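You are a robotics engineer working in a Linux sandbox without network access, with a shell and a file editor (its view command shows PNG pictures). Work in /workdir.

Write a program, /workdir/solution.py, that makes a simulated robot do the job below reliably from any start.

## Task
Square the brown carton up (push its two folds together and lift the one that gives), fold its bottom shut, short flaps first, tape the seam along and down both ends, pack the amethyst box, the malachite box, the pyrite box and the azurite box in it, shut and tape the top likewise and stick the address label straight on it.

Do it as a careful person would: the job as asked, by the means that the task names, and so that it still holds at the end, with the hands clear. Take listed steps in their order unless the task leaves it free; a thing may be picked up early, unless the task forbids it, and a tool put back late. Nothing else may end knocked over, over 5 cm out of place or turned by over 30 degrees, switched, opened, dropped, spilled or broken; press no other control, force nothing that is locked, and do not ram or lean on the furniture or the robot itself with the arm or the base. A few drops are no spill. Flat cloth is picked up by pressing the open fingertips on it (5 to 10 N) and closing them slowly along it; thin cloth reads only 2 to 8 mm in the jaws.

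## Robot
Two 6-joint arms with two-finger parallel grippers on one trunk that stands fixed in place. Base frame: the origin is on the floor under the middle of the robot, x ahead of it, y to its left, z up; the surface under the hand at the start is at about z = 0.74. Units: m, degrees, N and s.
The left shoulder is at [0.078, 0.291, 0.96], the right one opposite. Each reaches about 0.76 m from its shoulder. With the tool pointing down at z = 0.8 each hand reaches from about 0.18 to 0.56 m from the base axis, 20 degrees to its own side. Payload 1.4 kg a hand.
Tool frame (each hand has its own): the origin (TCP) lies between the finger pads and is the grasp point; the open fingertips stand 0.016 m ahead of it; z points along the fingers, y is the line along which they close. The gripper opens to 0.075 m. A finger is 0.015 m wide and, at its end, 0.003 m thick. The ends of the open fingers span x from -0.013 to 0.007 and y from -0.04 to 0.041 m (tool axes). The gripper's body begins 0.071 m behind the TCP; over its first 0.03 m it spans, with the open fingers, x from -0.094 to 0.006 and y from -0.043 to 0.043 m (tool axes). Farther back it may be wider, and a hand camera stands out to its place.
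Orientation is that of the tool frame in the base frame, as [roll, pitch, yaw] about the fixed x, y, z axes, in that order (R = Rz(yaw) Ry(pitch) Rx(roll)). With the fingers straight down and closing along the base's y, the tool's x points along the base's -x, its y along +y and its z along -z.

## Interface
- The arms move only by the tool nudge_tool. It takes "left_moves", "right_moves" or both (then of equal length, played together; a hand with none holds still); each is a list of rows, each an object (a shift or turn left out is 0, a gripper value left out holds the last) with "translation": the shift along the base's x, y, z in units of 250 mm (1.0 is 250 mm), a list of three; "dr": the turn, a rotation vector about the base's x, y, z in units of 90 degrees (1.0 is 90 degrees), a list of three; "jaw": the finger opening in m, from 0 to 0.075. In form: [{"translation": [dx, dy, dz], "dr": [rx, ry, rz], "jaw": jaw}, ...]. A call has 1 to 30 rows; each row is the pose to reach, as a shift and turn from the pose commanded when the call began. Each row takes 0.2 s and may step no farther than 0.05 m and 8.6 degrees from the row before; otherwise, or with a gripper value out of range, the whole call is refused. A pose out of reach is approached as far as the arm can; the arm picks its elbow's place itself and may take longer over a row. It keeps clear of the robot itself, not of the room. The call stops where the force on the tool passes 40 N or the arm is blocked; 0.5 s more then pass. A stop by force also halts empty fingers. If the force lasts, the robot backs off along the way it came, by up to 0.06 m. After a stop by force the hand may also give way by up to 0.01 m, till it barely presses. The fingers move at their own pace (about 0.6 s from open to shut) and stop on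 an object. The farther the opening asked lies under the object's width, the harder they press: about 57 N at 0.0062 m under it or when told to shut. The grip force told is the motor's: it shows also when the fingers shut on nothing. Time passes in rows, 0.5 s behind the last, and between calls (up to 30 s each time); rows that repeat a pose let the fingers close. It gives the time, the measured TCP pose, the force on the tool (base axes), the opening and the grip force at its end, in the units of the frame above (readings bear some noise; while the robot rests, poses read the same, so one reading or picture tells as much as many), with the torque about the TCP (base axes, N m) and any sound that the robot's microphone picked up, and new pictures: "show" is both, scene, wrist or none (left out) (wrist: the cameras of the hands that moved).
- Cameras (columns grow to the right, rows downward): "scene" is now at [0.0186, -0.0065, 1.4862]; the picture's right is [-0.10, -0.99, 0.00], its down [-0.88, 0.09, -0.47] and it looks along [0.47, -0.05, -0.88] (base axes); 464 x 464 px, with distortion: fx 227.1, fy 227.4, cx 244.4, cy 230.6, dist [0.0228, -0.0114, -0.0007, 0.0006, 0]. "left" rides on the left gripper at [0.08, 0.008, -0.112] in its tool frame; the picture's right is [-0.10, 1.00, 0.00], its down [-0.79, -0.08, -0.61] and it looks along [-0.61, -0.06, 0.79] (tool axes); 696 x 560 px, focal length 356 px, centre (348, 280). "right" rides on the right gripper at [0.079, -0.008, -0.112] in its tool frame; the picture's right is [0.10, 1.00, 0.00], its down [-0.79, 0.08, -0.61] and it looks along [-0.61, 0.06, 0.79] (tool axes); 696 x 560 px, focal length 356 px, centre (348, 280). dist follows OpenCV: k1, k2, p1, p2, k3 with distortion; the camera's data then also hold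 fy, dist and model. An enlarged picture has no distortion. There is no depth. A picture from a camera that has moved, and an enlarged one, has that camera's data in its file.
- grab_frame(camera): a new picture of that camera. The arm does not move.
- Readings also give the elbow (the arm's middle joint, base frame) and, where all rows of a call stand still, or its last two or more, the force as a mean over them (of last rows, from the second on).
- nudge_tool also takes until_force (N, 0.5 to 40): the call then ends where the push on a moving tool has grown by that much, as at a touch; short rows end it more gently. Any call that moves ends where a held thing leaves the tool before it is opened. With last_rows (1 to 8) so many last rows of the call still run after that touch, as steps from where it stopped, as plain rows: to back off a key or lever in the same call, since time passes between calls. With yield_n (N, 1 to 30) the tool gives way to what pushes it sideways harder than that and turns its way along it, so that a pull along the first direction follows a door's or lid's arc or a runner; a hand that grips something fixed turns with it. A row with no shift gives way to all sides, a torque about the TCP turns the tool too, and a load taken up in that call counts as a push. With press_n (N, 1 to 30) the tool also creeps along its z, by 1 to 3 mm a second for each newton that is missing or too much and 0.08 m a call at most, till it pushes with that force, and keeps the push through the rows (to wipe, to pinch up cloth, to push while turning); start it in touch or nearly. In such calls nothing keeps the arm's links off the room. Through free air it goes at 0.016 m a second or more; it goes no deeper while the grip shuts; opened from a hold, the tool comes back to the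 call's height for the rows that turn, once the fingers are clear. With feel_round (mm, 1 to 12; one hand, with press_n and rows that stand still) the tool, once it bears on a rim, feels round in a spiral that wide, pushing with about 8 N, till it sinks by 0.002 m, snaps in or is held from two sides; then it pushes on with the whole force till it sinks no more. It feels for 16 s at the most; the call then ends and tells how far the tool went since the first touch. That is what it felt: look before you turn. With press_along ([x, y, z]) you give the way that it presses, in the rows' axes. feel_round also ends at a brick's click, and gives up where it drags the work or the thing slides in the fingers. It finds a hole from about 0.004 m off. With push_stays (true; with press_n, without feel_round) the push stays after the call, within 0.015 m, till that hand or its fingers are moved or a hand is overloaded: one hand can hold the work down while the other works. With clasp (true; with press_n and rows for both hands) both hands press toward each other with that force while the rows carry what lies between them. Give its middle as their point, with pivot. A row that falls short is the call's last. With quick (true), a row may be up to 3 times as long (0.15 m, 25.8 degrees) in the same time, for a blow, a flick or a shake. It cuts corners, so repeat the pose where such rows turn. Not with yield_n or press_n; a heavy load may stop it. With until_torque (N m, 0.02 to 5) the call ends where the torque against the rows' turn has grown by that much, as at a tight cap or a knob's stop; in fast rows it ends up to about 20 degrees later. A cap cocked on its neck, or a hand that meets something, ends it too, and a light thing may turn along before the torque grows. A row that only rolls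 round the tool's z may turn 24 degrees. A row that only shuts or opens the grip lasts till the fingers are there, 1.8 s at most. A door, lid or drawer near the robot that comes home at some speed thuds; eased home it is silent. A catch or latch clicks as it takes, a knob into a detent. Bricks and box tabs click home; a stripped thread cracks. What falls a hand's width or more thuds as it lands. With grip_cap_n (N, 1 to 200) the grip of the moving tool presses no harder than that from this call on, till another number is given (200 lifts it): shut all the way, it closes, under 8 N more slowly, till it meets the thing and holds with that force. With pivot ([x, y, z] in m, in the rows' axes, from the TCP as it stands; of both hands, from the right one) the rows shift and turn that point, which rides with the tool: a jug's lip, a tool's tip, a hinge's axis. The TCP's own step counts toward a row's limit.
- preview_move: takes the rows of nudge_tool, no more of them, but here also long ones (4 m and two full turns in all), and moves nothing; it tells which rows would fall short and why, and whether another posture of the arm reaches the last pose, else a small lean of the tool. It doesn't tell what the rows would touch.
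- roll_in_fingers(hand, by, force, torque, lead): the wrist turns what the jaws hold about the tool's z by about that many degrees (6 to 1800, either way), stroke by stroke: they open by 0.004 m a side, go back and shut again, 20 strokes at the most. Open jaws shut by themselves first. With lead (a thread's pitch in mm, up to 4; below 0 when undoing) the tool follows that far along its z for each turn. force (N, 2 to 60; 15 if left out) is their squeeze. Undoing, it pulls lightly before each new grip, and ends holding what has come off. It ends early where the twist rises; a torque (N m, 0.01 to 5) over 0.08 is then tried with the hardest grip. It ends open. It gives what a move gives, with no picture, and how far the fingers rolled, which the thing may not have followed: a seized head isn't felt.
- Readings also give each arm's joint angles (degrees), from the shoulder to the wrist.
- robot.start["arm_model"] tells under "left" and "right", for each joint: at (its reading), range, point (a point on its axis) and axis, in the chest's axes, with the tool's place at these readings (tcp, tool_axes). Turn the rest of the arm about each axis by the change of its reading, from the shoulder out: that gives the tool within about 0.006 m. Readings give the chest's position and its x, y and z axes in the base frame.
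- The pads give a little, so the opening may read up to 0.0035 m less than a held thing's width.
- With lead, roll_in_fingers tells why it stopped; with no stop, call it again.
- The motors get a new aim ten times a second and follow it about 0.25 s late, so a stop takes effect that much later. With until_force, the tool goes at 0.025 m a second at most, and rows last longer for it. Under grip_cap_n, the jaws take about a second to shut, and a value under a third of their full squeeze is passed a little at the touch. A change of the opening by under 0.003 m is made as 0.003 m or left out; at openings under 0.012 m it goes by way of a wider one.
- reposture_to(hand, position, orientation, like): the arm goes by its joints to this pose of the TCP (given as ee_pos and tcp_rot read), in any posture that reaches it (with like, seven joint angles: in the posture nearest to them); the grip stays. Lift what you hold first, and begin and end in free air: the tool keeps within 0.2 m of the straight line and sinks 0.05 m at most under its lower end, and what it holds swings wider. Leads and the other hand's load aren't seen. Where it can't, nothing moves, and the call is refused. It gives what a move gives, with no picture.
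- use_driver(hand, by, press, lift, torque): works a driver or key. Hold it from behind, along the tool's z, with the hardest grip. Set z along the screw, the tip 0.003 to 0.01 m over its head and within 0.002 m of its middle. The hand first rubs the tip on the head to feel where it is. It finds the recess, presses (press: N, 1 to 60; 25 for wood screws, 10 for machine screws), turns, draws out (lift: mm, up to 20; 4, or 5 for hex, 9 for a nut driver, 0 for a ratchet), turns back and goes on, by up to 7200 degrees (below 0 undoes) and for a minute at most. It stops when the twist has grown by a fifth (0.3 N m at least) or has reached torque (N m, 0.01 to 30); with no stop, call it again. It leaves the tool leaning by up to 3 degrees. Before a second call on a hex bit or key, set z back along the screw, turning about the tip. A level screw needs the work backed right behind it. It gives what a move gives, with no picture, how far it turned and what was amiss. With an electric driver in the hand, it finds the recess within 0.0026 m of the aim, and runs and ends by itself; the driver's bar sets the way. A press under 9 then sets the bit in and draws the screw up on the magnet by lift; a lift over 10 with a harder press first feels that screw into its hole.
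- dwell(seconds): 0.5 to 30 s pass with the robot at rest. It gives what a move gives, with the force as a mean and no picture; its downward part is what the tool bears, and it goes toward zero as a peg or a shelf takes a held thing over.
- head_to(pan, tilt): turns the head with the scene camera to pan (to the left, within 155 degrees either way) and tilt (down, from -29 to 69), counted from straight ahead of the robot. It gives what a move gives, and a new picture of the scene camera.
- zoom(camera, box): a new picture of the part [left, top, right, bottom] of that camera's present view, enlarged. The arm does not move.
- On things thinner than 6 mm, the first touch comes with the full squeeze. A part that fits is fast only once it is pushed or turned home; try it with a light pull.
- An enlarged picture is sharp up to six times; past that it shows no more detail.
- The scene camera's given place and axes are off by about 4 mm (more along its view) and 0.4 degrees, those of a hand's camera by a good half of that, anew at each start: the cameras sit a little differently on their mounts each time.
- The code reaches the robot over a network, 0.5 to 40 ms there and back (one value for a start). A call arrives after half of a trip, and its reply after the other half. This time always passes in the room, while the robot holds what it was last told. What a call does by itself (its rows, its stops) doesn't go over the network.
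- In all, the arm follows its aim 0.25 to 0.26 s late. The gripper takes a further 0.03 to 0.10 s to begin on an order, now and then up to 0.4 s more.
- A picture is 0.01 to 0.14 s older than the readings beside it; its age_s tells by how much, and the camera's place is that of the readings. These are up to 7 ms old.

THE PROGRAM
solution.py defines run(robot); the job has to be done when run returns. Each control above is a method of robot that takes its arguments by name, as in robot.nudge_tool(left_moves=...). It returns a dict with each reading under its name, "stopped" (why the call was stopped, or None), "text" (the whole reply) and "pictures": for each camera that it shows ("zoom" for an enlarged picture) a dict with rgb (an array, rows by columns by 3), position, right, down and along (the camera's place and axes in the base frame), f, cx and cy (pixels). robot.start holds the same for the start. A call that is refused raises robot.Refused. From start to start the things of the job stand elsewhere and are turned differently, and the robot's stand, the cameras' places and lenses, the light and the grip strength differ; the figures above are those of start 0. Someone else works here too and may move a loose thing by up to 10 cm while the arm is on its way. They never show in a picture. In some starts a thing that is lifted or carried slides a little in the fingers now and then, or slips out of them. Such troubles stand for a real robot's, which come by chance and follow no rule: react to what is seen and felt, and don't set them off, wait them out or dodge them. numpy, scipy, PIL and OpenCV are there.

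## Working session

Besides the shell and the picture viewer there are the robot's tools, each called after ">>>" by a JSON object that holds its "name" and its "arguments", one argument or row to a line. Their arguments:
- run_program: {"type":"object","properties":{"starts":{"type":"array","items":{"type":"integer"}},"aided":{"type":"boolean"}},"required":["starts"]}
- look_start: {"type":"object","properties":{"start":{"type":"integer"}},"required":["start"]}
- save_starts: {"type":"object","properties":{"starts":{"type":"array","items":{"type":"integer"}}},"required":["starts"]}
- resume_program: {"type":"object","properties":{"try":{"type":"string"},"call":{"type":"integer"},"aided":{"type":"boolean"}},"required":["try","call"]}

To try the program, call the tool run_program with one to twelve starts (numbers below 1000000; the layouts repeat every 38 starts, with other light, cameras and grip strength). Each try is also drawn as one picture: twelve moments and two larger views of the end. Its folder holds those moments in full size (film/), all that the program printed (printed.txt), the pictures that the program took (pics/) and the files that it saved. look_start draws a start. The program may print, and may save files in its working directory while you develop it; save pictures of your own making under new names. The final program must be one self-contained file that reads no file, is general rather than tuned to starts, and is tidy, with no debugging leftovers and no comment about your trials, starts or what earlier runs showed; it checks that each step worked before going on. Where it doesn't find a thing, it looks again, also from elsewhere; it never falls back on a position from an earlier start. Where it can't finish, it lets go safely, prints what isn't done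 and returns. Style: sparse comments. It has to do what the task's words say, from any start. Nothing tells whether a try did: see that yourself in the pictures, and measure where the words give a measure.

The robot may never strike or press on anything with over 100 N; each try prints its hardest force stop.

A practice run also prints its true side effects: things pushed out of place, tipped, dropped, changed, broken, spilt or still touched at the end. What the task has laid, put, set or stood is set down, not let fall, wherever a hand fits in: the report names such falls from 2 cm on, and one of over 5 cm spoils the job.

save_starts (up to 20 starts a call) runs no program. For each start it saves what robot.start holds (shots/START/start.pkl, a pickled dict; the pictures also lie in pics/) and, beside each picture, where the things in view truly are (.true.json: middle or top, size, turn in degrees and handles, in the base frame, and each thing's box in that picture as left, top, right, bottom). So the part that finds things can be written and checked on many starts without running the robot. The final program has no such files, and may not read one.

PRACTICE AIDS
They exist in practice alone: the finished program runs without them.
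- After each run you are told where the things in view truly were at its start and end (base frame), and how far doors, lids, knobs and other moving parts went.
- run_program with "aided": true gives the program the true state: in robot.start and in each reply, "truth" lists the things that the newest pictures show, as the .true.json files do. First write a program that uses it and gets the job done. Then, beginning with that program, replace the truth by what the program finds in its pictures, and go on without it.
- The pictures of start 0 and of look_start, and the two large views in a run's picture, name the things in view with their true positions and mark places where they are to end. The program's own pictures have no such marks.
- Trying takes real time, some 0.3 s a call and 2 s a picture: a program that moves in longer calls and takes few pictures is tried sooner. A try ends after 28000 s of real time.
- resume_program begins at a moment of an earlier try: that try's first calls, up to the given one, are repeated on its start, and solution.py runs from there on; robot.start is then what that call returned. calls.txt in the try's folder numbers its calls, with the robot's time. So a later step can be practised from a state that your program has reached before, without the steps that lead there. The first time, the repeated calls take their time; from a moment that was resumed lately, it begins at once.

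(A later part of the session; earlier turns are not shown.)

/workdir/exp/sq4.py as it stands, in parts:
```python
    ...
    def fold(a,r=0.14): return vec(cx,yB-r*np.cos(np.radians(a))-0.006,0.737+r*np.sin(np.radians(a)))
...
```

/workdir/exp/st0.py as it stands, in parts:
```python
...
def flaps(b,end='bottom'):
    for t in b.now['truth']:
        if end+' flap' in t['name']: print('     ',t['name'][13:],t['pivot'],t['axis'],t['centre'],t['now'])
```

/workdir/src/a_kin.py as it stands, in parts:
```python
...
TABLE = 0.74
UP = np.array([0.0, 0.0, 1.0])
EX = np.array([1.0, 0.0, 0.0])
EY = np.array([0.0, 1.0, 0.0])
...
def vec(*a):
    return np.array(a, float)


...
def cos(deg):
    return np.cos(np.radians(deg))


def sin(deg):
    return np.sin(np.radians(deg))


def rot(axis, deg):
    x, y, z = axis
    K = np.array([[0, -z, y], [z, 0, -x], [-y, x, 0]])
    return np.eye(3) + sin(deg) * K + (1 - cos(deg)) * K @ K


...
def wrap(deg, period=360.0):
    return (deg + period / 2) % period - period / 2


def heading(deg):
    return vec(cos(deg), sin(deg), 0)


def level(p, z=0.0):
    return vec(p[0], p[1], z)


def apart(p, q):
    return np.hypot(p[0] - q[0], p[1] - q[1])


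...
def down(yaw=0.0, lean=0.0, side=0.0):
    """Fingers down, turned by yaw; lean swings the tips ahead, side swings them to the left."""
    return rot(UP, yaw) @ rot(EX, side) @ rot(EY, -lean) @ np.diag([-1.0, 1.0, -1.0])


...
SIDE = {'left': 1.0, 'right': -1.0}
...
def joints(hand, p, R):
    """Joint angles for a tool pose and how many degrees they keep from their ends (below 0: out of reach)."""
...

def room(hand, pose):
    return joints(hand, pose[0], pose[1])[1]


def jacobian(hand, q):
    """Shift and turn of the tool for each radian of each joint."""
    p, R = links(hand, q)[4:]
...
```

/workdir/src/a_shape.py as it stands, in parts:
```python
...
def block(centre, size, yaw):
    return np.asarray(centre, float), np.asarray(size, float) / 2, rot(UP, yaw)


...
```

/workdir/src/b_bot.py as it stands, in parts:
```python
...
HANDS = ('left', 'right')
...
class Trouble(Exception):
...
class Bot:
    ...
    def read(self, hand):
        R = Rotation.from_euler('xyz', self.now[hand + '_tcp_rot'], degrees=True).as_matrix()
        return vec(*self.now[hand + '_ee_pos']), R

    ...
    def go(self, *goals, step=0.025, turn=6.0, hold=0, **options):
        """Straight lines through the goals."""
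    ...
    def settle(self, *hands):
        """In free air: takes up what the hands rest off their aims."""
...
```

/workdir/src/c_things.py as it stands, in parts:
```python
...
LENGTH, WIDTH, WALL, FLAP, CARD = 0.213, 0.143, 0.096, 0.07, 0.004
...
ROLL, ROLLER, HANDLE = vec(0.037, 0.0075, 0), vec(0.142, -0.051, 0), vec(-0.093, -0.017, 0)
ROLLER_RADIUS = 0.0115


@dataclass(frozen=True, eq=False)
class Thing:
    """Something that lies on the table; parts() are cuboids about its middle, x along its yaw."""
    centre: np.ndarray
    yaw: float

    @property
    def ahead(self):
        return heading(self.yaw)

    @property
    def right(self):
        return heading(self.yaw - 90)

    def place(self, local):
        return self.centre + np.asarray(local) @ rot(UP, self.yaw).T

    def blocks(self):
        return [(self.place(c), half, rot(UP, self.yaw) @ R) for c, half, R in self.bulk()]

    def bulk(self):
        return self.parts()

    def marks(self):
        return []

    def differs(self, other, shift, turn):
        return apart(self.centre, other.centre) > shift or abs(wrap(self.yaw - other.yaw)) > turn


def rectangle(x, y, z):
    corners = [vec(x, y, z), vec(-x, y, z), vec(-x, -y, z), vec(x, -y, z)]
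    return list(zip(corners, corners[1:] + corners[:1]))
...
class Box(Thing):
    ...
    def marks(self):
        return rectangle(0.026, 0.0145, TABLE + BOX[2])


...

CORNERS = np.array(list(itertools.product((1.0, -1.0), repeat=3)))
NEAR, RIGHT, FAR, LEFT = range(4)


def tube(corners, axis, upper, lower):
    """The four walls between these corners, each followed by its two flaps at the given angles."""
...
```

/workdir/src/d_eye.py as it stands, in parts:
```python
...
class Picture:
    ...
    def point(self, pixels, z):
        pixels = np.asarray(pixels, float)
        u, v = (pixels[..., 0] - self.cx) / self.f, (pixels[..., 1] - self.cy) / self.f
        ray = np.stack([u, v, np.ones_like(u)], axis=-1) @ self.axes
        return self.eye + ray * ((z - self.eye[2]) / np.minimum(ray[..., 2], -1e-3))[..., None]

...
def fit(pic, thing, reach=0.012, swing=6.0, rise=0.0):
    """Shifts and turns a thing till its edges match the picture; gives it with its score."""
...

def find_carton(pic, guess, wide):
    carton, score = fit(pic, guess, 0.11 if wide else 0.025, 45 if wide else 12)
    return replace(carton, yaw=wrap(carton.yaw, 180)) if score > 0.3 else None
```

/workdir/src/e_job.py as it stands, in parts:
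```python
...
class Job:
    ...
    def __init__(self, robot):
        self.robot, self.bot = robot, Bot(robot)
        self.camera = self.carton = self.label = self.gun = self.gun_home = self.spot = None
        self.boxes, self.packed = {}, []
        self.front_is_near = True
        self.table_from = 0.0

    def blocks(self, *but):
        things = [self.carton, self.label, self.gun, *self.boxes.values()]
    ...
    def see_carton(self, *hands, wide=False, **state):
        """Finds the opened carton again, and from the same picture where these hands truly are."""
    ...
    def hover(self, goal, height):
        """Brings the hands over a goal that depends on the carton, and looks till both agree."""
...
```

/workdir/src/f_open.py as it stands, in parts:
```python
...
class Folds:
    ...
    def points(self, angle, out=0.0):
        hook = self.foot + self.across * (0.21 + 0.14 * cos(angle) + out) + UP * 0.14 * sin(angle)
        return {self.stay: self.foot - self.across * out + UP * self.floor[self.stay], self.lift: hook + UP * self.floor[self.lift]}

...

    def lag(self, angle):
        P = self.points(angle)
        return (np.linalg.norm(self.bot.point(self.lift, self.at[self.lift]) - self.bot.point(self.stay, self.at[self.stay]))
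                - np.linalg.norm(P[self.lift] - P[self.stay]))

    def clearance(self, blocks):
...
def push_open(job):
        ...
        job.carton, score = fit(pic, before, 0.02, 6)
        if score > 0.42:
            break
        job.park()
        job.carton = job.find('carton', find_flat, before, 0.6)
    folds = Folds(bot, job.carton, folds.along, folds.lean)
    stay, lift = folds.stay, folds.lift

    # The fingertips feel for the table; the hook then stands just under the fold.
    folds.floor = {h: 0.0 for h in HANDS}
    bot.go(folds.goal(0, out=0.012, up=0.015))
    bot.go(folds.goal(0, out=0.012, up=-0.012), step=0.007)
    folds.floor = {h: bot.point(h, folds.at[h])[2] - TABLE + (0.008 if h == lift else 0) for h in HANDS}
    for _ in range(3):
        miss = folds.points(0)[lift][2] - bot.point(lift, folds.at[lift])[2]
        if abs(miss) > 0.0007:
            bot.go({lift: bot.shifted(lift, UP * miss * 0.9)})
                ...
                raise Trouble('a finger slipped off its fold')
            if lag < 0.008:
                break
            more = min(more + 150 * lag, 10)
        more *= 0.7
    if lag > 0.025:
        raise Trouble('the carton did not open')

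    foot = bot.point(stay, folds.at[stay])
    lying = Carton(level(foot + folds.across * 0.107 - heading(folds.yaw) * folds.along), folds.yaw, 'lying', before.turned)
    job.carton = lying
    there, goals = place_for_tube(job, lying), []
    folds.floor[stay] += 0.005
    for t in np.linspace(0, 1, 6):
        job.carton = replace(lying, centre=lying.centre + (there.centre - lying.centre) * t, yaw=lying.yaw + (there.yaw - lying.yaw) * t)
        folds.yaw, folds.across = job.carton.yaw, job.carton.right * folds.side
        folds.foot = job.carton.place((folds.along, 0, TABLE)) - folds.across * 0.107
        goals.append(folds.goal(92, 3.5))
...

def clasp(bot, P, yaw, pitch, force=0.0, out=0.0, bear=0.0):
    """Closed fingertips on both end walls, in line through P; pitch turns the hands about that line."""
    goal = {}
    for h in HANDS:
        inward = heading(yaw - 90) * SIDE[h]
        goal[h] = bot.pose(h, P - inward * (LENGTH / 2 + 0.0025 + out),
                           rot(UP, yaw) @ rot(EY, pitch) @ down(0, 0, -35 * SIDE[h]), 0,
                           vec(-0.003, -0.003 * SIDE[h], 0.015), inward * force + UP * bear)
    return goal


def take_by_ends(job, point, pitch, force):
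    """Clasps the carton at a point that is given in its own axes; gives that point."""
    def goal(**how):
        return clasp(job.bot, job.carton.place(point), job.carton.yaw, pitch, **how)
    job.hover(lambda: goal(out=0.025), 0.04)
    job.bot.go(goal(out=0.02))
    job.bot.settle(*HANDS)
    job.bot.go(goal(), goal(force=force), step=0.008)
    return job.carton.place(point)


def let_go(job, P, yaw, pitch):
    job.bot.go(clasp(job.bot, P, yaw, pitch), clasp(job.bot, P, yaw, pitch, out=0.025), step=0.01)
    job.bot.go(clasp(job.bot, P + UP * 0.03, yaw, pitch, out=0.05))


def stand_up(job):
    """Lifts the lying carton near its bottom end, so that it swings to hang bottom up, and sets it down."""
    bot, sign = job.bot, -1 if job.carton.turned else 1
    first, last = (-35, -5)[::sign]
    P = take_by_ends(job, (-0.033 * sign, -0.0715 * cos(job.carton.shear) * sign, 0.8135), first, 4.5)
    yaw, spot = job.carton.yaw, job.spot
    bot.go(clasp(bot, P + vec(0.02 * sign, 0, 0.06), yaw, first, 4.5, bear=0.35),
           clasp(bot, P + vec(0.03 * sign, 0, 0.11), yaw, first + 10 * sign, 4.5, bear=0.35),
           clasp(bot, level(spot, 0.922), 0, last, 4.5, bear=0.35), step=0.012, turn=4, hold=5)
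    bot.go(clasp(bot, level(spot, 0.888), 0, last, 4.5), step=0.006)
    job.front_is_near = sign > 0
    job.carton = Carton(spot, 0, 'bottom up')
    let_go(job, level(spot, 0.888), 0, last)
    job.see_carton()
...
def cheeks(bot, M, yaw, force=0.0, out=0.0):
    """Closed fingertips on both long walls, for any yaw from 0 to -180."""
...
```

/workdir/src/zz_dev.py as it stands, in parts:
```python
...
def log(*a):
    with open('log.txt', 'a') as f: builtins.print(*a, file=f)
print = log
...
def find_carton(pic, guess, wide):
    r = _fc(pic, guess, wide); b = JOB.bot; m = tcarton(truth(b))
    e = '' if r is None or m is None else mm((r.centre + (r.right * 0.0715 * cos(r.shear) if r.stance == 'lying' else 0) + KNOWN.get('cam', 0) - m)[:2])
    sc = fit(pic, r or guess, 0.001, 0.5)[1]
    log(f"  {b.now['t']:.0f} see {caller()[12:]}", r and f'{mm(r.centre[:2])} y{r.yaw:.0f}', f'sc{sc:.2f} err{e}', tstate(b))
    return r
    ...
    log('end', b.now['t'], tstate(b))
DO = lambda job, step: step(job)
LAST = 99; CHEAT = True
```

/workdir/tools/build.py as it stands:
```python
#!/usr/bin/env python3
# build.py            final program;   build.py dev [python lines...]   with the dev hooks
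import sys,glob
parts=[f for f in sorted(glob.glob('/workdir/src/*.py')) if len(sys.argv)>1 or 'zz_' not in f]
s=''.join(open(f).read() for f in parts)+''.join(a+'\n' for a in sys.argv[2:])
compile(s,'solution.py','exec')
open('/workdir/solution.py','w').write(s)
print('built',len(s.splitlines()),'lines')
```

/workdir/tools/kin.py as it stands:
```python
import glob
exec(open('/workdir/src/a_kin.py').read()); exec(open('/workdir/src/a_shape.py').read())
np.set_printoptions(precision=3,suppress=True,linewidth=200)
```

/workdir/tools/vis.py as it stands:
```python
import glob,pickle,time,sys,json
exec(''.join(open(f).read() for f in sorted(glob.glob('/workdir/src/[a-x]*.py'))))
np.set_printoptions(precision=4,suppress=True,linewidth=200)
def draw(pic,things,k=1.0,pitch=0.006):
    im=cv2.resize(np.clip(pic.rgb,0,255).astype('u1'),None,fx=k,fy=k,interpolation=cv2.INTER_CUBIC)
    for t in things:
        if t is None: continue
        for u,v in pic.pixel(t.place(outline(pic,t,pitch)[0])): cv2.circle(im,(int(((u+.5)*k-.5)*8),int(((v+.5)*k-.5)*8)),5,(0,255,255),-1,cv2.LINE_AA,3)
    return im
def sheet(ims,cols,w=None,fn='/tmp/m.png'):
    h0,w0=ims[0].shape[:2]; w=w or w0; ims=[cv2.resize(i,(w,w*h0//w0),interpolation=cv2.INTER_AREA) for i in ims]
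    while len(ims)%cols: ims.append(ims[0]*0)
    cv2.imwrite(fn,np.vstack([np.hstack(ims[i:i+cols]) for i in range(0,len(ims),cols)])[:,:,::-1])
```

```bash
cd /workdir; python3 - <<'E'
import re
s=open('src/a_kin.py').read()
s=s.replace('''def room(hand, pose):
    return joints(hand, pose[0], pose[1])[1]
''','''def room(hand, pose):
    """How far a pose keeps from the joints' ends (degrees) and the hand's camera from the trunk (mm)."""
    camera = pose[0] + pose[1] @ vec(0.08, 0, -0.112)
    trunk = min(max(camera[0] - 0.193, camera[2] - 0.866), max(apart(camera, (0.06, 0.3 * SIDE[hand])) - 0.095, camera[2] - 1.06))
    return min(joints(hand, pose[0], pose[1])[1], trunk * 1000)
''')
open('src/a_kin.py','w').write(s)
E
cat > /tmp/a.py <<'E'
exec(open('tools/vis.py').read())
def pose(h,M,pitch,lean,flip=1):
    s=SIDE[h]; R=rot(EY,pitch)@down(-90*s,lean) if flip==1 else rot(EY,pitch)@down(90*s,-lean)
    return M+EY*s*0.109-R@vec(-0.003,0,0.016),R
for flip in (1,-1):
 for h in HANDS:
  for lean in ((50,60) if flip==1 else (25,45)):
    for M in ((0.35,-0.14),(0.39,-0.14),(0.44,-0.14),(0.35,-0.04),(0.39,-0.04),(0.44,-0.04)):
        print(flip,h[0],lean,M,'low',' '.join(f'{room(h,pose(h,vec(*M,0.8135),p,lean,flip)):3.0f}' for p in range(-75,76,15)),'| high',' '.join(f'{room(h,pose(h,vec(*M,0.885),p,lean,flip)):3.0f}' for p in range(-75,76,15)))
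E
python3 /tmp/a.py
```

```text
1 l 50 (0.35, -0.14) low -17   6  27  34  43  50  41  33  25  10 -33 | high   1  23  29  38  49  50  41  33  25   0 -41
1 l 50 (0.39, -0.14) low -11  11  34  41  51  48  40  32  23 -16 -54 | high   6  29  36  46  57  48  40  32  11 -24 -50
1 l 50 (0.44, -0.14) low  -3  18  40  52  54  46  39  31 -16 -62 -102 | high  12  35  45  56  54  46  39  17 -25 -65 -98
1 l 50 (0.35, -0.04) low -41 -12  11  20  32  43  37  32  18  -6 -34 | high -16   6  15  26  39  43  37  27   7 -15 -39
1 l 50 (0.39, -0.04) low -28  -1  20  29  41  42  37  32   7 -23 -48 | high  -7  14  23  34  48  42  37  19  -4 -32 -56
1 l 50 (0.44, -0.04) low -15  11  31  41  46  41  37  19 -21 -46 -79 | high   3  24  33  46  46  41  31   6 -28 -48 -74
1 l 60 (0.35, -0.14) low -22  -3  17  30  38  42  34  26  19  12   6 | high  -5  18  26  33  42  42  34  26  19  12   6
1 l 60 (0.39, -0.14) low -15   4  23  38  47  40  32  25  19  13 -21 | high   1  22  33  41  47  40  32  25  19  13 -28
1 l 60 (0.44, -0.14) low  -5  13  31  49  44  38  31  25  19 -18 -64 | high   8  28  43  51  44  38  31  25  17 -21 -60
1 l 60 (0.35, -0.04) low -42 -17  12  19  29  33  28  24  20   6 -20 | high -19   6  13  23  34  33  28  24  18  -4 -27
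1 l 60 (0.39, -0.04) low -28  -5  21  28  36  32  27  24  19  -7 -45 | high  -8  15  22  32  36  32  27  24   8 -16 -44
1 l 60 (0.44, -0.04) low -14   8  32  39  35  31  27  24   2 -31 -54 | high   2  26  33  39  35  31  27  18  -9 -39 -55
1 r 50 (0.35, -0.14) low -22   2   1   3   6  10  13   8  -7 -23 -39 | high  -2   2   1   3   6  10   9  -4 -18 -31 -44
1 r 50 (0.39, -0.14) low -15   9   6   7   9  12  14   2 -17 -39 -55 | high   6   9   6   7   9  12   6 -10 -27 -47 -63
1 r 50 (0.44, -0.14) low  -4  14  11  11  12  14  12 -10 -39 -48 -74 | high  16  14  11  11  12  14  -1 -22 -47 -55 -67
1 r 50 (0.35, -0.04) low -55 -18   6  17  30  39  37  25   5 -14 -34 | high -28  -0  11  24  38  39  29  12  -6 -23 -40
1 r 50 (0.39, -0.04) low -37  -1  15  26  39  38  37  18  -4 -28 -52 | high -11   8  19  32  39  38  25   5 -15 -37 -60
1 r 50 (0.44, -0.04) low -19  12  27  37  37  37  30   6 -27 -42 -70 | high   2  20  30  37  37  37  17  -6 -39 -50 -64
1 r 60 (0.35, -0.14) low -34 -31 -24 -17  -9  -3   3   4  -9 -21 -34 | high -34 -31 -24 -17  -9  -3   3  -7 -19 -30 -40
1 r 60 (0.39, -0.14) low  -7 -16 -14 -10  -5   0   5  -2 -17 -34 -56 | high  -7 -16 -14 -10  -5   0   1 -13 -27 -41 -58
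1 r 60 (0.44, -0.14) low   6  -3  -5  -4  -0   4   6 -13 -42 -49 -59 | high   6  -3  -5  -4  -0   4  -5 -24 -49 -57 -64
1 r 60 (0.35, -0.04) low -46 -11   9  19  29  28  27  26   8 -10 -27 | high -20   3  13  24  29  28  27  14  -3 -18 -33
1 r 60 (0.39, -0.04) low -29   3  19  28  29  28  28  20  -0 -21 -45 | high  -7  12  21  30  29  28  26   8 -11 -29 -47
1 r 60 (0.44, -0.04) low -14  16  30  29  29  28  28   9 -16 -42 -53 | high   5  24  30  29  29  28  19  -2 -27 -50 -60
-1 l 25 (0.35, -0.14) low  -9   2  -5 -10 -12 -12  -9  -5   0 -22 -48 | high  10   2  -5 -10 -12 -12  -9  -5  -5 -31 -56
-1 l 25 (0.39, -0.14) low  -4   6  -2  -6  -8  -8  -6  -2  -9 -35 -63 | high  13   6  -2  -6  -8  -8  -6  -2 -22 -43 -57
-1 l 25 (0.44, -0.14) low   3   9   2  -2  -4  -4  -3   1 -39 -78 -109 | high  18   9   2  -2  -4  -4  -3 -18 -46 -79 -104
-1 l 25 (0.35, -0.04) low -35   0   6   3   3   4   6  10   5 -16 -39 | high  -9   8   6   3   3   4   6  10  -6 -25 -44
-1 l 25 (0.39, -0.04) low -24   9   9   6   6   7   9  11  -5 -36 -52 | high  -1  13   9   6   6   7   9   5 -16 -45 -59
-1 l 25 (0.44, -0.04) low -11  16  12   9   9   9  11   5 -29 -51 -81 | high   7  16  12   9   9   9  11  -8 -37 -52 -74
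-1 l 45 (0.35, -0.14) low -18   2   1  -5  -9 -12 -13 -12  -8  -0 -16 | high  -2   9   1  -5  -9 -12 -13 -12  -8  -0 -22
-1 l 45 (0.39, -0.14) low -10  10   4  -2  -6  -9  -9  -8  -4  -1 -37 | high   5  11   4  -2  -6  -9  -9  -8  -4 -10 -39
-1 l 45 (0.44, -0.14) low  -1  13   6   1  -3  -5  -5  -4   0 -27 -49 | high  12  13   6   1  -3  -5  -5  -4  -2 -34 -52
-1 l 45 (0.35, -0.04) low -34  -8  13  10   9   8   9  12  15   1 -18 | high -13  10  13  10   9   8   9  12  10  -8 -25
-1 l 45 (0.39, -0.04) low -21   3  15  12  11  11  11  13  12  -9 -31 | high  -3  18  15  12  11  11  11  13   2 -17 -36
-1 l 45 (0.44, -0.04) low  -8  15  17  14  13  13  14  15  -2 -33 -50 | high   7  20  17  14  13  13  14  11 -11 -38 -58
-1 r 25 (0.35, -0.14) low -39   3  11  23  36  42  31  14  -3 -20 -38 | high  -6   5  17  30  43  32  16   1 -14 -29 -43
-1 r 25 (0.39, -0.14) low -25  11  19  32  41  40  26   7 -13 -36 -54 | high   2  12  24  38  41  30  13  -5 -23 -44 -62
-1 r 25 (0.44, -0.14) low -11  22  31  40  39  38  18  -4 -36 -46 -73 | high  10  23  35  40  39  26   6 -17 -44 -53 -66
-1 r 25 (0.35, -0.04) low -52 -11   7  18  19  20  21  21   2 -16 -35 | high -23   1  12  19  19  20  21   8  -9 -25 -40
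-1 r 25 (0.39, -0.04) low -34   4  16  20  20  21  22  14  -7 -30 -53 | high  -8   9  20  20  20  21  20   1 -18 -39 -61
-1 r 25 (0.44, -0.04) low -17  16  22  22  22  22  23   2 -33 -44 -70 | high   4  20  22  22  22  22  13 -10 -41 -51 -64
-1 r 45 (0.35, -0.14) low   5  21  28  36  42  43  28  13  -0 -14 -27 | high  13  21  29  36  42  28  15   2 -10 -22 -33
-1 r 45 (0.39, -0.14) low   6  25  30  36  41  40  23   7  -8 -24 -41 | high  20  25  30  36  41  26  11  -3 -18 -31 -44
-1 r 45 (0.44, -0.14) low  11  27  32  37  41  34  16  -3 -24 -46 -55 | high  24  27  32  37  40  22   5 -13 -32 -54 -62
-1 r 45 (0.35, -0.04) low -33  -1  15  23  30  30  30  28  11  -5 -20 | high -11   8  16  27  30  30  30  15   0 -14 -27
-1 r 45 (0.39, -0.04) low -20  10  24  30  30  30  29  21   3 -15 -32 | high  -0  17  25  30  30  30  27  10  -7 -23 -37
-1 r 45 (0.44, -0.04) low  -6  21  29  29  30  29  29  11 -10 -37 -53 | high  10  29  29  29  30  29  20   1 -19 -42 -60
```

```bash
cd /workdir; cat exp/shape.py | head -50; cat exp/tp0.py; echo ------; cat exp/tp4.py; echo -----; cat exp/tp5.py
```

```text
def run(robot):
    b=Bot(robot)
    q=vec(-75,-15,125,62,90,-30)
    b.swing(left=links('left',q)[4:])
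    r=b.note(robot.head_to(pan=-10,tilt=58))
    out=[]
    # gun tip from the hand camera
    for p,R in ((vec(0.56,-0.47,0.86),down(-20,20)),(vec(0.60,-0.47,0.88),down(-20,0)),(vec(0.55,-0.42,0.82),down(-50,25))):
        print(joints('right',p,R))
        if joints('right',p,R)[1]<0: continue
        b.swing(right=(p,R))
        r=b.note(robot.grab_frame(camera='right')); pic=r['pictures']['right']
        u,v=dproj(pic,(0.60,-0.50,0.78)); print(u,v)
        r=robot.zoom(camera='right',box=[int(u-140),int(max(0,v-140)),int(u+140),int(max(0,v-140)+225)])
    b.swing(right=(vec(0.4,-0.4,0.98),down(0,30)))
    for R,j in ((down(60,80),0.075),(down(60,80)@rot(UP,90),0.075),(down(60,80)@rot(UP,90),0.0),(down(60,80)@rot(UP,-90),0.0),(down(60,80),0.0)):
        p=vec(0.40,0.0,1.0)
        print(joints('right',p,R))
        b.swing(right=(p,R,j))
        z=snap(b,p-R[:,2]*0.07,70)
        out.append((z,b.read('right'),b.angles('right')))
    pickle.dump(out,open('shape.pkl','wb'))

ROLLER=vec(0.142,-0.051,0); ROLL=vec(0.037,0.0075,0); WEIGHT=4.5; COM=vec(0.02,-0.005,-0.003)
GB=(vec(-0.055,-0.017,0.0),down(0,12)@rot(UP,180)); GA=(vec(-0.07,-0.017,0.0),down(0,20))
def gunframe(t,phi):
    d=-UP; gx=cs(phi)*d+sn(phi)*t; gy=sn(phi)*d-cs(phi)*t
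    return np.column_stack([gx,gy,np.cross(gx,gy)])
def held(P,G,g=GB): return P+G@(g[0]-ROLLER),G@g[1]
def roller(b,g=GB):
    p,R=b.read('right'); G=R@g[1].T
    return p-G@(g[0]-ROLLER)
def gaim(P,G,push=(0,0,0),g=GB,w=WEIGHT):
    p,R=held(P,G,g); f=vec(*push)
    return loaded('right',p,R,f+UP*w,np.cross(P-p,f)+np.cross(P+G@(COM-ROLLER)-p,UP*w))
def gunst(b,tag):
    g=T(b,'red tape gun')
    print(f'[{tag}]','roller',np.round(roller(b)*1000),'F',np.round(b.force('right')),g and (g['centre'],g['yaw'],g['tilt']),tstate(b)[:75],b.now.get('stopped') or '')
def carton(b,end='bottom'):
    H={w:vec(*T(b,f'brown carton {w} {end} flap')['pivot']) for w in ('front','back')}
    fwd=unit((H['back']-H['front'])*vec(1,1,0)); return (H['back']+H['front'])/2,fwd,np.cross(fwd,UP)
------

def run(robot):
    b=Bot(robot); restore(b,'041_start4'); C=(0.42,-0.2,0.9)
    M,fwd,e=carton(b); fwd,e=-fwd,-e; print(M,fwd); t=-e
    b.swing(right=gaim(M+e*0.22+UP*0.1,gunframe(t,5)))
    b.move(right=[gaim(M+e*0.145-UP*0.04,gunframe(t,5))]); gunst(b,'ready')
    lh=lambda z,F: (*loaded('left',*pt(M-e*0.03+UP*z,down(-55,35),(-0.003,0,0.015)),vec(*F)),0.04)
    b.swing(left=lh(0.05,(0,0,0))); b.settle('left'); b.move(left=[lh(0.005,(0,0,0)),lh(0.004,-UP*12)],step=0.015)
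    def go(s,z,phi,push,n=1,tag=''):
        P=M+e*s+UP*z; F=e*push[0]+UP*push[1]
        b.move(right=[gaim(P,gunframe(t,phi),F)],left=[lh(0.004,-UP*12)],step=0.008)
        d=roller(b)-M; print(tag,s,z,phi,push,'-> roller',np.round([d@e*1000,d@fwd*1000,d[2]*1000]),'F',np.round(b.force('right')),'left',np.round((lwhere(b)-M)*1000),tstate(b)[:35])
    w=0.109+RR; top=0.004+RR
    go(w,-0.04,5,(-1,0)); go(w,-0.04,5,(-3,0)); go(w,-0.025,5,(-3,0)); go(w,-0.01,5,(-3,0)); go(w,-0.002,5,(-2.5,0));
    go(0.109+RR*0.7,0.004+RR*0.7,5,(-1,-2)); go(0.109,top,5,(0,-4)); go(0.07,top,5,(0,-5)); go(0.07,top+0.02,5,(0,0)); 
    b.move(right=[gaim(M+e*0.2+UP*0.1,gunframe(t,5))],left=[lh(0.004,(0,0,0)),lh(0.05,(0,0,0))])
    gun_down(b)
    b.swing(right=viewpose(M+e*0.26-fwd*0.1+UP*0.06,M+e*0.11+fwd*0.02-UP*0.07)); wsnap(b,'right',M+e*0.11-UP*0.04,150); snap(b,C,70,'',True)
-----

def run(robot):
    b=Bot(robot); restore(b,'038_start4','039_start4'); C=(0.42,-0.16,0.9)
    M,fwd,e=carton(b); print(M,fwd); t=-e
    b.move(left=[lhold(M,fwd,e,-0.01,z,0.036,-UP*f) for z,f in ((0.004,8),(0.01,0),(0.04,0))],step=0.015)
    b.swing(left=(vec(0.36,0.3,1.0),down(-10,20)))
    top=0.004+RR+0.001
    b.move(right=[gaim(M+e*0.034+UP*(top+0.025),gunframe(t,5))])
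    def dab(s,f,lat=0,yaw=0,roll=0):
        G=rot(UP,yaw)@rot(t,roll)@gunframe(t,5); P=M+e*s+fwd*lat+UP*(top+0.025*abs(sn(roll)))
        b.move(right=[gaim(P+UP*0.02,G)]); b.move(right=[gaim(P+UP*0.002,G),gaim(P,G,-UP*f)],step=0.008,hold=2)
        d=roller(b)-M; g=T(b,'red tape gun')
        print((s,f,lat,yaw,roll),'-> roller',np.round([d@e*1000,d@fwd*1000,d[2]*1000]),'F',np.round(b.force('right'),1),g and (g['yaw'],g['tilt']))
        b.move(right=[gaim(P+UP*0.002,G),gaim(P+UP*0.02,G)],step=0.015)
    for k in range(4):
        dab(-0.013,7,roll=(16,11,7,4)[k]); dab(-0.039,(1.5,2.5,3.5,5)[k]); dab(-0.065,7,lat=(0.024,0.018,0.013,0.009)[k]); dab(-0.092,7,yaw=(28,20,14,8)[k])
        b.move(right=[gaim(M+e*0.1+UP*0.06,gunframe(t,10))]); snap(b,C,50,str(k),True)
```

```bash
cd /workdir; cat exp/tp1.py; echo ------; cat exp/tp2.py; echo -----; cat exp/fl4.py; echo ----; cat exp/yw0.py; echo ----; cat exp/lb1.py; echo ----; cat exp/lb2.py
```

```text
RR=0.0115
def lhold(M,fwd,e,s,z,gap,F,lean=40):
    R=down(yaw_of(e),lean); P=M+e*s+UP*z
    return (*loaded('left',*pt(P,R,(-0.003,0,0.015)),vec(*F)),gap)
def lwhere(b): return at(b,'left',(-0.003,0,0.015))
------

def run(robot):
    b=Bot(robot); restore(b,'038_start4'); C=(0.42,-0.2,0.9)
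    M,fwd,e=carton(b); print(M,fwd); t=-e
    b.swing(right=gaim(M+e*0.22+UP*0.08,gunframe(t,5)))
    b.move(right=[gaim(M+e*0.15-UP*0.04,gunframe(t,5))]); gunst(b,'ready')
    b.swing(left=lhold(M,fwd,e,-0.01,0.09,0.06,(0,0,0))); b.move(left=[lhold(M,fwd,e,-0.01,0.06,0.06,(0,0,0))]); b.settle('left')
    for z,gap,f in ((0.046,0.06,0),(0.036,0.052,6),(0.024,0.044,11),(0.012,0.038,13),(0.004,0.036,15),(0.002,0.036,17)):
        b.move(left=[lhold(M,fwd,e,-0.01,z,gap,-UP*f)],step=0.008); print(z,f,np.round((lwhere(b)-M)*1000),tstate(b)[:85])
    snap(b,C,70,'held',True)
    M,fwd,e=carton(b); print(M,fwd); t=-e
    def go(s,z,phi,push,n=1,tag=''):
        P=M+e*s+UP*z; F=e*push[0]+UP*push[1]
        b.move(right=[gaim(P,gunframe(t,phi),F)],left=[lhold(M,fwd,e,-0.01,0.002,0.036,-UP*17-e*push[0])],step=0.008)
        d=roller(b)-M; print(tag,s,z,phi,push,'-> roller',np.round([d@e*1000,d@fwd*1000,d[2]*1000]),'F',np.round(b.force('right')),'left',np.round((lwhere(b)-M)*1000),tstate(b)[:75])
    w=0.109+RR; top=0.004+RR
    go(w+0.01,-0.04,5,(0,0)); go(w,-0.04,5,(-2,0)); go(w,-0.04,5,(-6,0)); snap(b,C,70,'wall',True)
    go(w,-0.02,5,(-6,1)); go(w,0.0,5,(-6,2)); snap(b,C,70,'up',True)
    go(0.109+RR*0.7,0.004+RR*0.7,0,(-5,-3)); go(0.109,top,-5,(-2,-7)); go(0.08,top,-10,(-2,-8)); go(0.05,top,-10,(-2,-8)); snap(b,C,70,'top',True)
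    print([ (x['name'],x) for x in b.now['truth'] if 'tape' in x['name']])
-----

cc=(-0.003,0,0.013)
def longs(M,fwd,e,a):
    r=np.interp(a,[50,90],[0.057,0.05]); out={}
    for h,s,R in (('left',1,down(yaw_of(fwd),12,-33)),('right',-1,down(yaw_of(fwd),10,33))):
        n=fwd*s; w=np.interp(a,[0,90],[0.010,0.006])
        P=M-n*0.072-e*s*np.interp(a,[50,85],[0,0.012])+n*(r*sn(a)-w*cs(a))+UP*(r*cs(a)+w*sn(a))
        out[h]=(P,R,n*cs(a)-UP*sn(a))
    return out
def aims(g,f): return {h:loaded(h,*pt(P,R,cc),d*f[h]) for h,(P,R,d) in g.items()}
def run(robot):
    b=Bot(robot); restore(b,'028_start4','030_start4','035_start4','036_start4'); C=(0.42,-0.15,0.88)
    M,fwd,e=carton(b); print(M,fwd); f=dict(left=0,right=0)
    g=aims(longs(M,fwd,e,-20),f); b.swing(**{h:(p+UP*0.05,R) for h,(p,R) in g.items()}); mv(b,g); b.settle(*HANDS)
    for a,f0 in ((-5,0),(3,2),(12,4),(24,5),(36,5),(48,5),(60,5),(72,5),(82,5),(90,5)):
        g=longs(M,fwd,e,a); f={h:max(f[h],f0) for h in f}
        for k in range(3):
            mv(b,aims(g,f),step=0.012)
            err={h:(P-at(b,h,cc))@d for h,(P,R,d) in g.items()}
            print(a,*[f'{h[0]} f{f[h]:.1f} lag{err[h]*1000:.0f} {np.round((at(b,h,cc)-g[h][0])*1000)}' for h in f],tstate(b)[:80])
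            if a>0: f={h:np.clip(f[h]+100*err[h],0,12) for h in f}
            if max(err.values())<0.008: break
    snap(b,C,70,'',True)
    for a,k in ((80,0.7),(65,0.4),(50,0),(25,0)): mv(b,aims(longs(M,fwd,e,a),{h:f[h]*k for h in f}),step=0.01); print(a,tstate(b))
    b.move(left=[shift(b,'left',UP*0.03-e*0.08)],right=[shift(b,'right',UP*0.03+e*0.08)]); snap(b,C,70,'',True)
    G0=rot(UP,10); P0=vec(0.464,-0.406,0.769)+G0@ROLLER; G1=rot(UP,52); P1=P0+G0@(ROLL-ROLLER)-G1@(ROLL-ROLLER)+vec(0,-0.02,0)
    p,R=held(P0,G0,GA); b.move(right=[(p+UP*0.2,R,0.06)]); b.move(right=[(p+UP*0.04,R)]); b.settle('right'); b.move(right=[(p,R)],step=0.015); b.grip('right',0,5)
    b.move(right=[gaim(P0+UP*0.012,G0,g=GA),gaim(P1+UP*0.012,G1,g=GA),held(P1,G1,GA)],step=0.015); b.grip('right',0.06,4); gunst(b,'turned')
    b.move(right=[shift(b,'right',UP*0.09)])
    p,R=held(P1,G1); b.swing(right=(p+UP*0.09,R)); b.move(right=[(p+UP*0.04,R)]); b.settle('right'); b.move(right=[(p,R)],step=0.015); b.grip('right',0,5)
    b.move(right=[gaim(P1+UP*0.01,G1),gaim(P1+UP*0.15,G1)],step=0.02); gunst(b,'up')
    G=gunframe(-e,5); P=M+e*0.17-UP*0.04
    b.swing(right=gaim(P,G)); snap(b,(0.42,-0.25,0.92),90,'',True); gunst(b,'ready')
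----

def cheek(h,M,yaw,r,f=0,depth=0.022):
    """left hand on the wall at -heading(yaw), right hand on the opposite one"""
    n=heading(yaw); s=1 if h=='left' else -1; k=-yaw
    f3=lambda *v: np.interp(k,[0,90,180],v)
    R=down(f3(0,-10,0),f3(33,18,25),f3(-33,-35,-47)) if h=='left' else down(0,f3(5,10,33),33)
    P=M-n*s*(r+0.006)-UP*depth
    return (*loaded(h,*pt(P,R,(-0.003,0,0.013)),n*s*f),0)
def cheeks(*a,**k): return {h:cheek(h,*a,**k) for h in HANDS}
def quarter(b,M,yaw,r,M2,yaw2):
    g=cheeks(M,yaw,r+0.025); b.swing(**{h:(p+UP*0.045,R,j) for h,(p,R,j) in g.items()}); mv(b,g); b.settle(*HANDS)
    mv(b,cheeks(M,yaw,r),step=0.015); mv(b,cheeks(M,yaw,r,3),step=0.015); st(b,'clasped')
    ws=[cheeks(M+(M2-M)*k,yaw+(yaw2-yaw)*k,r,3) for k in np.linspace(0,1,28)[1:]]
    b.move(**{h:[w[h] for w in ws] for h in HANDS},turn=7); st(b,'turned')
    mv(b,cheeks(M2,yaw2,r+0.02),step=0.015); b.move(**{h:[shift(b,h,UP*0.045)] for h in HANDS}); st(b,'free')
G0=rot(UP,10); P0=vec(0.464,-0.406,0.769)+G0@ROLLER; G1=rot(UP,52); P1=P0+G0@(ROLL-ROLLER)-G1@(ROLL-ROLLER)+vec(0,-0.02,0)
def gun_down(b):
    b.swing(right=gaim(P1+UP*0.2,G1)); b.move(right=[gaim(P1+UP*0.02,G1)]); b.move(right=[gaim(P1+UP*0.002,G1),held(P1,G1)],step=0.008); b.grip('right',0.06,4); gunst(b,'laid')
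    b.move(right=[shift(b,'right',UP*0.2)])
def gun_up(b):
    p,R=held(P1,G1); b.swing(right=(p+UP*0.2,R,0.06)); b.move(right=[(p+UP*0.04,R)]); b.settle('right'); b.move(right=[(p,R)],step=0.015); b.grip('right',0,5)
    b.move(right=[gaim(P1+UP*0.01,G1),gaim(P1+UP*0.19,G1)],step=0.025); gunst(b,'up')
----

def flat(yaw,pitch,s=1):
    z=heading(yaw)*cs(pitch)-UP*sn(pitch); return frame(z,UP*s)
def lab(b,tag):
    t=T(b,'address label'); f=T(b,'label feeder')
    print(tag,'tip',np.round(tipof(b,'left')*1000),'F',np.round(b.force('left')),'w',b.width('left'),t and (t['centre'],t['yaw'],t['tilt'],t['size']),f and f['centre'],b.now.get('sound') or '')
def run(robot):
    b=Bot(robot); restore(b,'041_start4','042_start4')
    b.move(right=[shift(b,'right',UP*0.1-EY*0.1)],left=[shift(b,'left',UP*0.08+EY*0.1)])
    snap(b,(0.55,0.2,0.8),45,'',True); print(T(b,'address label'),T(b,'label feeder'))
    N=vec(0.503,0.22,0.815); R=flat(0,30,S)
    b.swing(left=tp(N-EX*0.05+UP*0.06,R,0.03)); b.move(left=[tp(N-EX*0.02,R)]); b.settle('left'); wsnap(b,'left',N+EX*0.02,130); lab(b,'pre')
    b.move(left=[tp(N+EX*0.016,R)],step=0.008); lab(b,'in'); b.grip('left',0,5); lab(b,'shut'); wsnap(b,'left',N+EX*0.02,130)
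    for d,z in ((0,0.005),(-0.02,0.01),(-0.05,0.02),(-0.09,0.04),(-0.12,0.08)):
        b.move(left=[tp(N+EX*d+UP*z,R)],step=0.01); lab(b,f'{d}')
        if d in (-0.02,-0.12): wsnap(b,'left',tipof(b,'left')+EX*0.04,170)
    snap(b,tipof(b,'left')+EX*0.05,50,'',True)
S=-1
----

def flat(yaw,pitch,s=1):
    z=heading(yaw)*cs(pitch)-UP*sn(pitch); return frame(z,UP*s)
def lab(b,tag):
    t=T(b,'address label'); d=t and vec(*t['centre'])-M
    print(tag,'tip',np.round((tipof(b,'left')-M)@np.c_[e,fwd,UP]*1000),'F',np.round(b.force('left')),t and (np.round(d@np.c_[e,fwd,UP]*1000),t['yaw'],t['tilt'],t['foot_top_z']),b.now.get('sound') or '')
M=vec(0.4155,-0.167,0.911); e=heading(-70); fwd=np.cross(UP,e)
def run(robot):
    b=Bot(robot); restore(b,'041_start4','042_start4','049_start4')
    R=flat(-70,30,-1); E=M-e*0.039-fwd*0.02
    b.move(left=[shift(b,'left',UP*0.1)]); b.swing(left=tp(E+e*0.02+UP*0.1,R)); b.settle('left'); snap(b,M,50,'',True); lab(b,'over')
    for s,z in ((0.022,0.07),(0.012,0.05),(0.004,0.03),(0,0.012),(0,0.005)):
        b.move(left=[tp(E+e*s+UP*z,R)],step=0.008); lab(b,z)
    snap(b,M,50,'',True)
    RR=down(0,10,25); press=lambda s,c,z,f: (*loaded('right',*tp(M+e*s+fwd*(c-0.02)+UP*z,RR),-UP*f),0)
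    b.swing(right=press(0.035,0,0.05,0)); b.move(right=[press(0.035,0,0.004,0),press(0.035,0,0,5)],step=0.012); lab(b,'pressed')
    b.move(left=[tp(E+UP*0.008,R,0.01)],hold=3); lab(b,'open'); wsnap(b,'left',E,80)
    b.move(left=[tp(E-e*0.04+UP*0.012,R)],step=0.006); lab(b,'out'); snap(b,M,50,'',True)
    b.move(left=[tp(E-e*0.1+UP*0.08,R)])
    b.move(right=[press(0.035,0,0,0),press(0.035,0,0.02,0)]); lab(b,'free'); snap(b,M,50,'',True)
    for s in (0,-0.04):
        b.move(right=[press(s,0,0.02,0),press(s,0,0,0),press(s,0,0,5),press(s,0,0,0),press(s,0,0.02,0)],step=0.015); lab(b,s)
    b.move(right=[shift(b,'right',UP*0.05-EY*0.2)]); snap(b,M,50,'',True)
    b.note(robot.head_to(pan=-10,tilt=45)); snap(b,(0.8,-0.15,0.76),60,'',True)
```

```bash
cd /workdir; python3 - <<'E'
s=open('src/c_things.py').read()
a=s.index('@dataclass(frozen=True, eq=False)\nclass Carton'); b=s.index('    def marks(self):\n        if self.stance')
s=s[:a]+'''@dataclass(frozen=True, eq=False)
class Carton(Thing):
    """Flat or lying, its open ends point along its yaw; standing, its long walls face that way.

    turned: it lay on its other face at first. skew: how far it is out of square. flaps: the angles of the upper ones.
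    """
    stance: str = 'flat'
    turned: bool = False
    skew: float = 0.0
    flaps: tuple = UNFOLDED

    @property
    def hinge(self):
        return {'bottom up': 0.907, 'upright': 0.839}[self.stance]

    @property
    def middle(self):
        return level(self.centre, TABLE + (CARD + WIDTH * cos(self.skew)) / 2 if self.stance == 'lying' else self.hinge - 0.0485)

    def at(self, right=0.0, ahead=0.0, up=0.0):
        """A point counted from the middle between the hinges of the upper long flaps."""
        return self.place((ahead, -right, self.hinge + up))

    def parts(self):
        if self.stance == 'flat':
            return [block(UP * (TABLE + 0.0055), (WALL + 2 * FLAP, 0.353, 0.011), 0)]
        axis, across = (EX, -UP) if self.stance == 'lying' else (UP, EX)
        across = (across * cos(self.skew) + EY * sin(self.skew)) * WIDTH / 2
        corners = [UP * self.middle[2] + across * a + EY * b * LENGTH / 2 for a, b in ((-1, 1), (-1, -1), (1, -1), (1, 1))]
        return tube(corners, axis, self.flaps, SHUT if self.stance == 'upright' else UNFOLDED)

'''+s[b:]
s=s.replace("ROLLER_RADIUS = 0.0115\n","ROLLER_RADIUS = 0.0115\nNEAR, RIGHT, FAR, LEFT = range(4)\nUNFOLDED, SHUT = (0, 0, 0, 0), (90, 90, 90, 90)\n")
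s=s.replace("CORNERS = np.array(list(itertools.product((1.0, -1.0), repeat=3)))\nNEAR, RIGHT, FAR, LEFT = range(4)\n","CORNERS = np.array(list(itertools.product((1.0, -1.0), repeat=3)))\n")
open('src/c_things.py','w').write(s)

s=open('src/d_eye.py').read()
a=s.index('def find_carton')
s=s[:a]+'''def find_carton(pic, guess, wide):
    carton, score = fit(pic, guess, 0.11 if wide else 0.025, 45 if wide else 12)
    if guess.stance != 'upright' and guess.flaps[NEAR] < 30:
        for skews, reach, swing in ((np.arange(-24, 25, 8), 0.008, 8), (np.arange(-3, 4, 3), 0.003, 2)):
            carton, score = max((fit(pic, replace(carton, skew=carton.skew + a), reach, swing) for a in skews), key=lambda t: t[1])
    return replace(carton, yaw=wrap(carton.yaw, 180)) if score > 0.3 else None
'''
open('src/d_eye.py','w').write(s)

s=open('src/f_open.py').read()
a=s.index('    # The fingertips feel for the table'); b=s.index('    foot = bot.point(stay')
s=s[:a]+'''    # The fingertips feel for the table; the hook then stands level with the fold.
    folds.floor = {h: 0.0 for h in HANDS}
    bot.go(folds.goal(0, out=0.012, up=0.015))
    bot.go(folds.goal(0, out=0.012, up=-0.012), step=0.007)
    folds.floor = {h: bot.point(h, folds.at[h])[2] - TABLE for h in HANDS}
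    folds.floor[lift] += (0.009, 0.011, 0.007, 0.013)[job.attempt % 4]
    height = folds.points(0)[lift][2]
    for out in (0.011, 0.008, 0.005, 0.003):
        bot.go(folds.goal(0, out=out, bear=1))
        miss = height - bot.point(lift, folds.at[lift])[2]
        folds.floor[lift] += np.clip(miss * 0.7, -0.003, 0.003)
    bot.go(*[folds.goal(0, force, bear=3) for force in (0, 4, 8, 12)], step=0.012, turn=4)
    flat, more = folds.span(), 0.0
    for angle, force in ((8, 18), (20, 18), (30, 14), (45, 10), (60, 7), (75, 5), (92, 3)):
        for _ in range(3):
            bot.go(folds.goal(angle, force + more, bear=2), step=0.012, turn=4)
            lag = folds.span() - folds.span(angle)
            if lag < -0.05:
                raise Trouble('a finger slipped off its fold')
            if lag < 0.008:
                break
            more = min(more + 150 * lag, 10)
        more *= 0.7
        if angle == 45 and flat - folds.span() < 0.008 or lag > 0.04:
            bot.go(*[folds.goal(a, 6, bear=2) for a in (30, 15, 0)], folds.goal(0, out=0.012), folds.goal(0, out=0.012, up=0.05), step=0.012)
            raise Trouble('the carton did not open')

'''+s[b:]
s=s.replace('''    def lag(self, angle):
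        P = self.points(angle)
        return (np.linalg.norm(self.bot.point(self.lift, self.at[self.lift]) - self.bot.point(self.stay, self.at[self.stay]))
                - np.linalg.norm(P[self.lift] - P[self.stay]))
''','''    def span(self, angle=None):
        """How far the fingertips are apart, or ought to be at this angle."""
        P = {h: self.bot.point(h, self.at[h]) for h in HANDS} if angle is None else self.points(angle)
        return np.linalg.norm(P['left'] - P['right'])
''')
a=s.index('def clasp('); b=s.index('def cheeks(')
s=s[:a]+'''def clasp(bot, P, yaw, pitch, force=0.0, out=0.0, bear=0.0):
    """Both end walls between the open left fingertips, which steer the carton, and the closed right ones.

    pitch turns the left hand about the line through the two hands.
    """
    right = heading(yaw - 90)
    half = LENGTH / 2 + 0.0025 + out
    return {'left': bot.pose('left', P - right * half, rot(UP, yaw) @ rot(EY, pitch) @ down(-90, 58), 0.075,
                             vec(-0.012, 0, 0.016), right * force + UP * bear),
            'right': bot.pose('right', P + right * half, rot(UP, yaw) @ rot(EY, pitch / 4 - 8) @ down(0, 0, 42), 0,
                              vec(-0.003, 0.003, 0.015), -right * force + UP * bear)}


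def take_by_ends(job, pitch, force):
    def goal(**how):
        return clasp(job.bot, job.carton.middle, job.carton.yaw, pitch, **how)
    job.hover(lambda: goal(out=0.025), 0.04)
    job.bot.go(goal(out=0.02))
    job.bot.settle(*HANDS)
    job.bot.go(goal(), goal(force=force), step=0.008)


def let_go(job, P, yaw, pitch):
    job.bot.go(clasp(job.bot, P, yaw, pitch), clasp(job.bot, P, yaw, pitch, out=0.025), step=0.01)
    job.bot.go(clasp(job.bot, P + UP * 0.04, yaw, pitch, out=0.045))


def tip_over(job, stance, forward=True):
    """Lifts the carton, gives it a quarter turn about its length and sets it down on the work spot."""
    bot, force = job.bot, 4.5
    first, last = (-48, 34) if forward else (32, -52)
    take_by_ends(job, first, force)
    before = job.carton
    job.carton = replace(before, centre=job.spot, yaw=0, stance=stance, skew=0)
    high, low = level(job.spot, 0.895), job.carton.middle
    bot.go(clasp(bot, level(before.centre, 0.895), before.yaw, first, force, bear=0.35),
           *[clasp(bot, high + level(before.centre - high) * (1 - t), before.yaw * (1 - t), first + (last - first) * t, force, bear=0.35)
             for t in np.linspace(0, 1, 12)[1:]], step=0.012, turn=4)
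    bot.go(clasp(bot, low + UP * 0.012, 0, last, force, bear=0.35), clasp(bot, low, 0, last, force), step=0.008)
    let_go(job, low, 0, last)


def stand_up(job):
    job.front_is_near = not job.carton.turned
    tip_over(job, 'bottom up', job.front_is_near)
    job.see_carton()
    straighten(job)


def turn_upright(job):
    tip_over(job, 'lying')
    job.carton = replace(job.carton, flaps=SHUT)
    tip_over(job, 'upright')
    job.carton = replace(job.carton, flaps=UNFOLDED)
    job.front_is_near = not job.front_is_near
    job.see_carton()


def straighten(job):
    """Slides the standing carton back to the work spot, and square, where it has drifted."""
    for _ in range(2):
        if not job.carton.differs(Thing(job.spot, 0), 0.018, 7) and abs(job.carton.skew) < 7:
            return
        take_by_ends(job, 0, 4)
        job.carton = replace(job.carton, centre=job.spot, yaw=0, skew=0)
        job.bot.go(clasp(job.bot, job.carton.middle, 0, 0, 4), step=0.01, turn=3)
        let_go(job, job.carton.middle, 0, 0)
        job.see_carton()


'''+s[b:]
s=s.replace("    lying = Carton(level(foot + folds.across * 0.107 - heading(folds.yaw) * folds.along), folds.yaw, 'lying', before.turned)","    lying = Carton(level(foot + folds.across * 0.107 - heading(folds.yaw) * folds.along), folds.yaw, 'lying', before.turned)")
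open('src/f_open.py','w').write(s)

s=open('src/e_job.py').read()
s=s.replace("        self.table_from = 0.0\n","        self.table_from = 0.0\n        self.attempt = 0\n")
open('src/e_job.py','w').write(s)
s=open('src/zz_dev.py').read()
s=s.replace("(r.right * 0.0715 * cos(r.shear) if r.stance == 'lying' else 0) + ","").replace("y{r.yaw:.0f}'","y{r.yaw:.0f} s{r.skew:.0f}'")
s=s.replace("DO = lambda job, step: step(job)","""def DO(job, step):
    for job.attempt in range(4):
        try: return step(job)
        except Trouble as e:
            log('  TROUBLE', e)
            if step is not square_up or job.attempt == 3: raise""")
open('src/zz_dev.py','w').write(s)
E
python3 tools/build.py dev
```

```text
built 1293 lines
```

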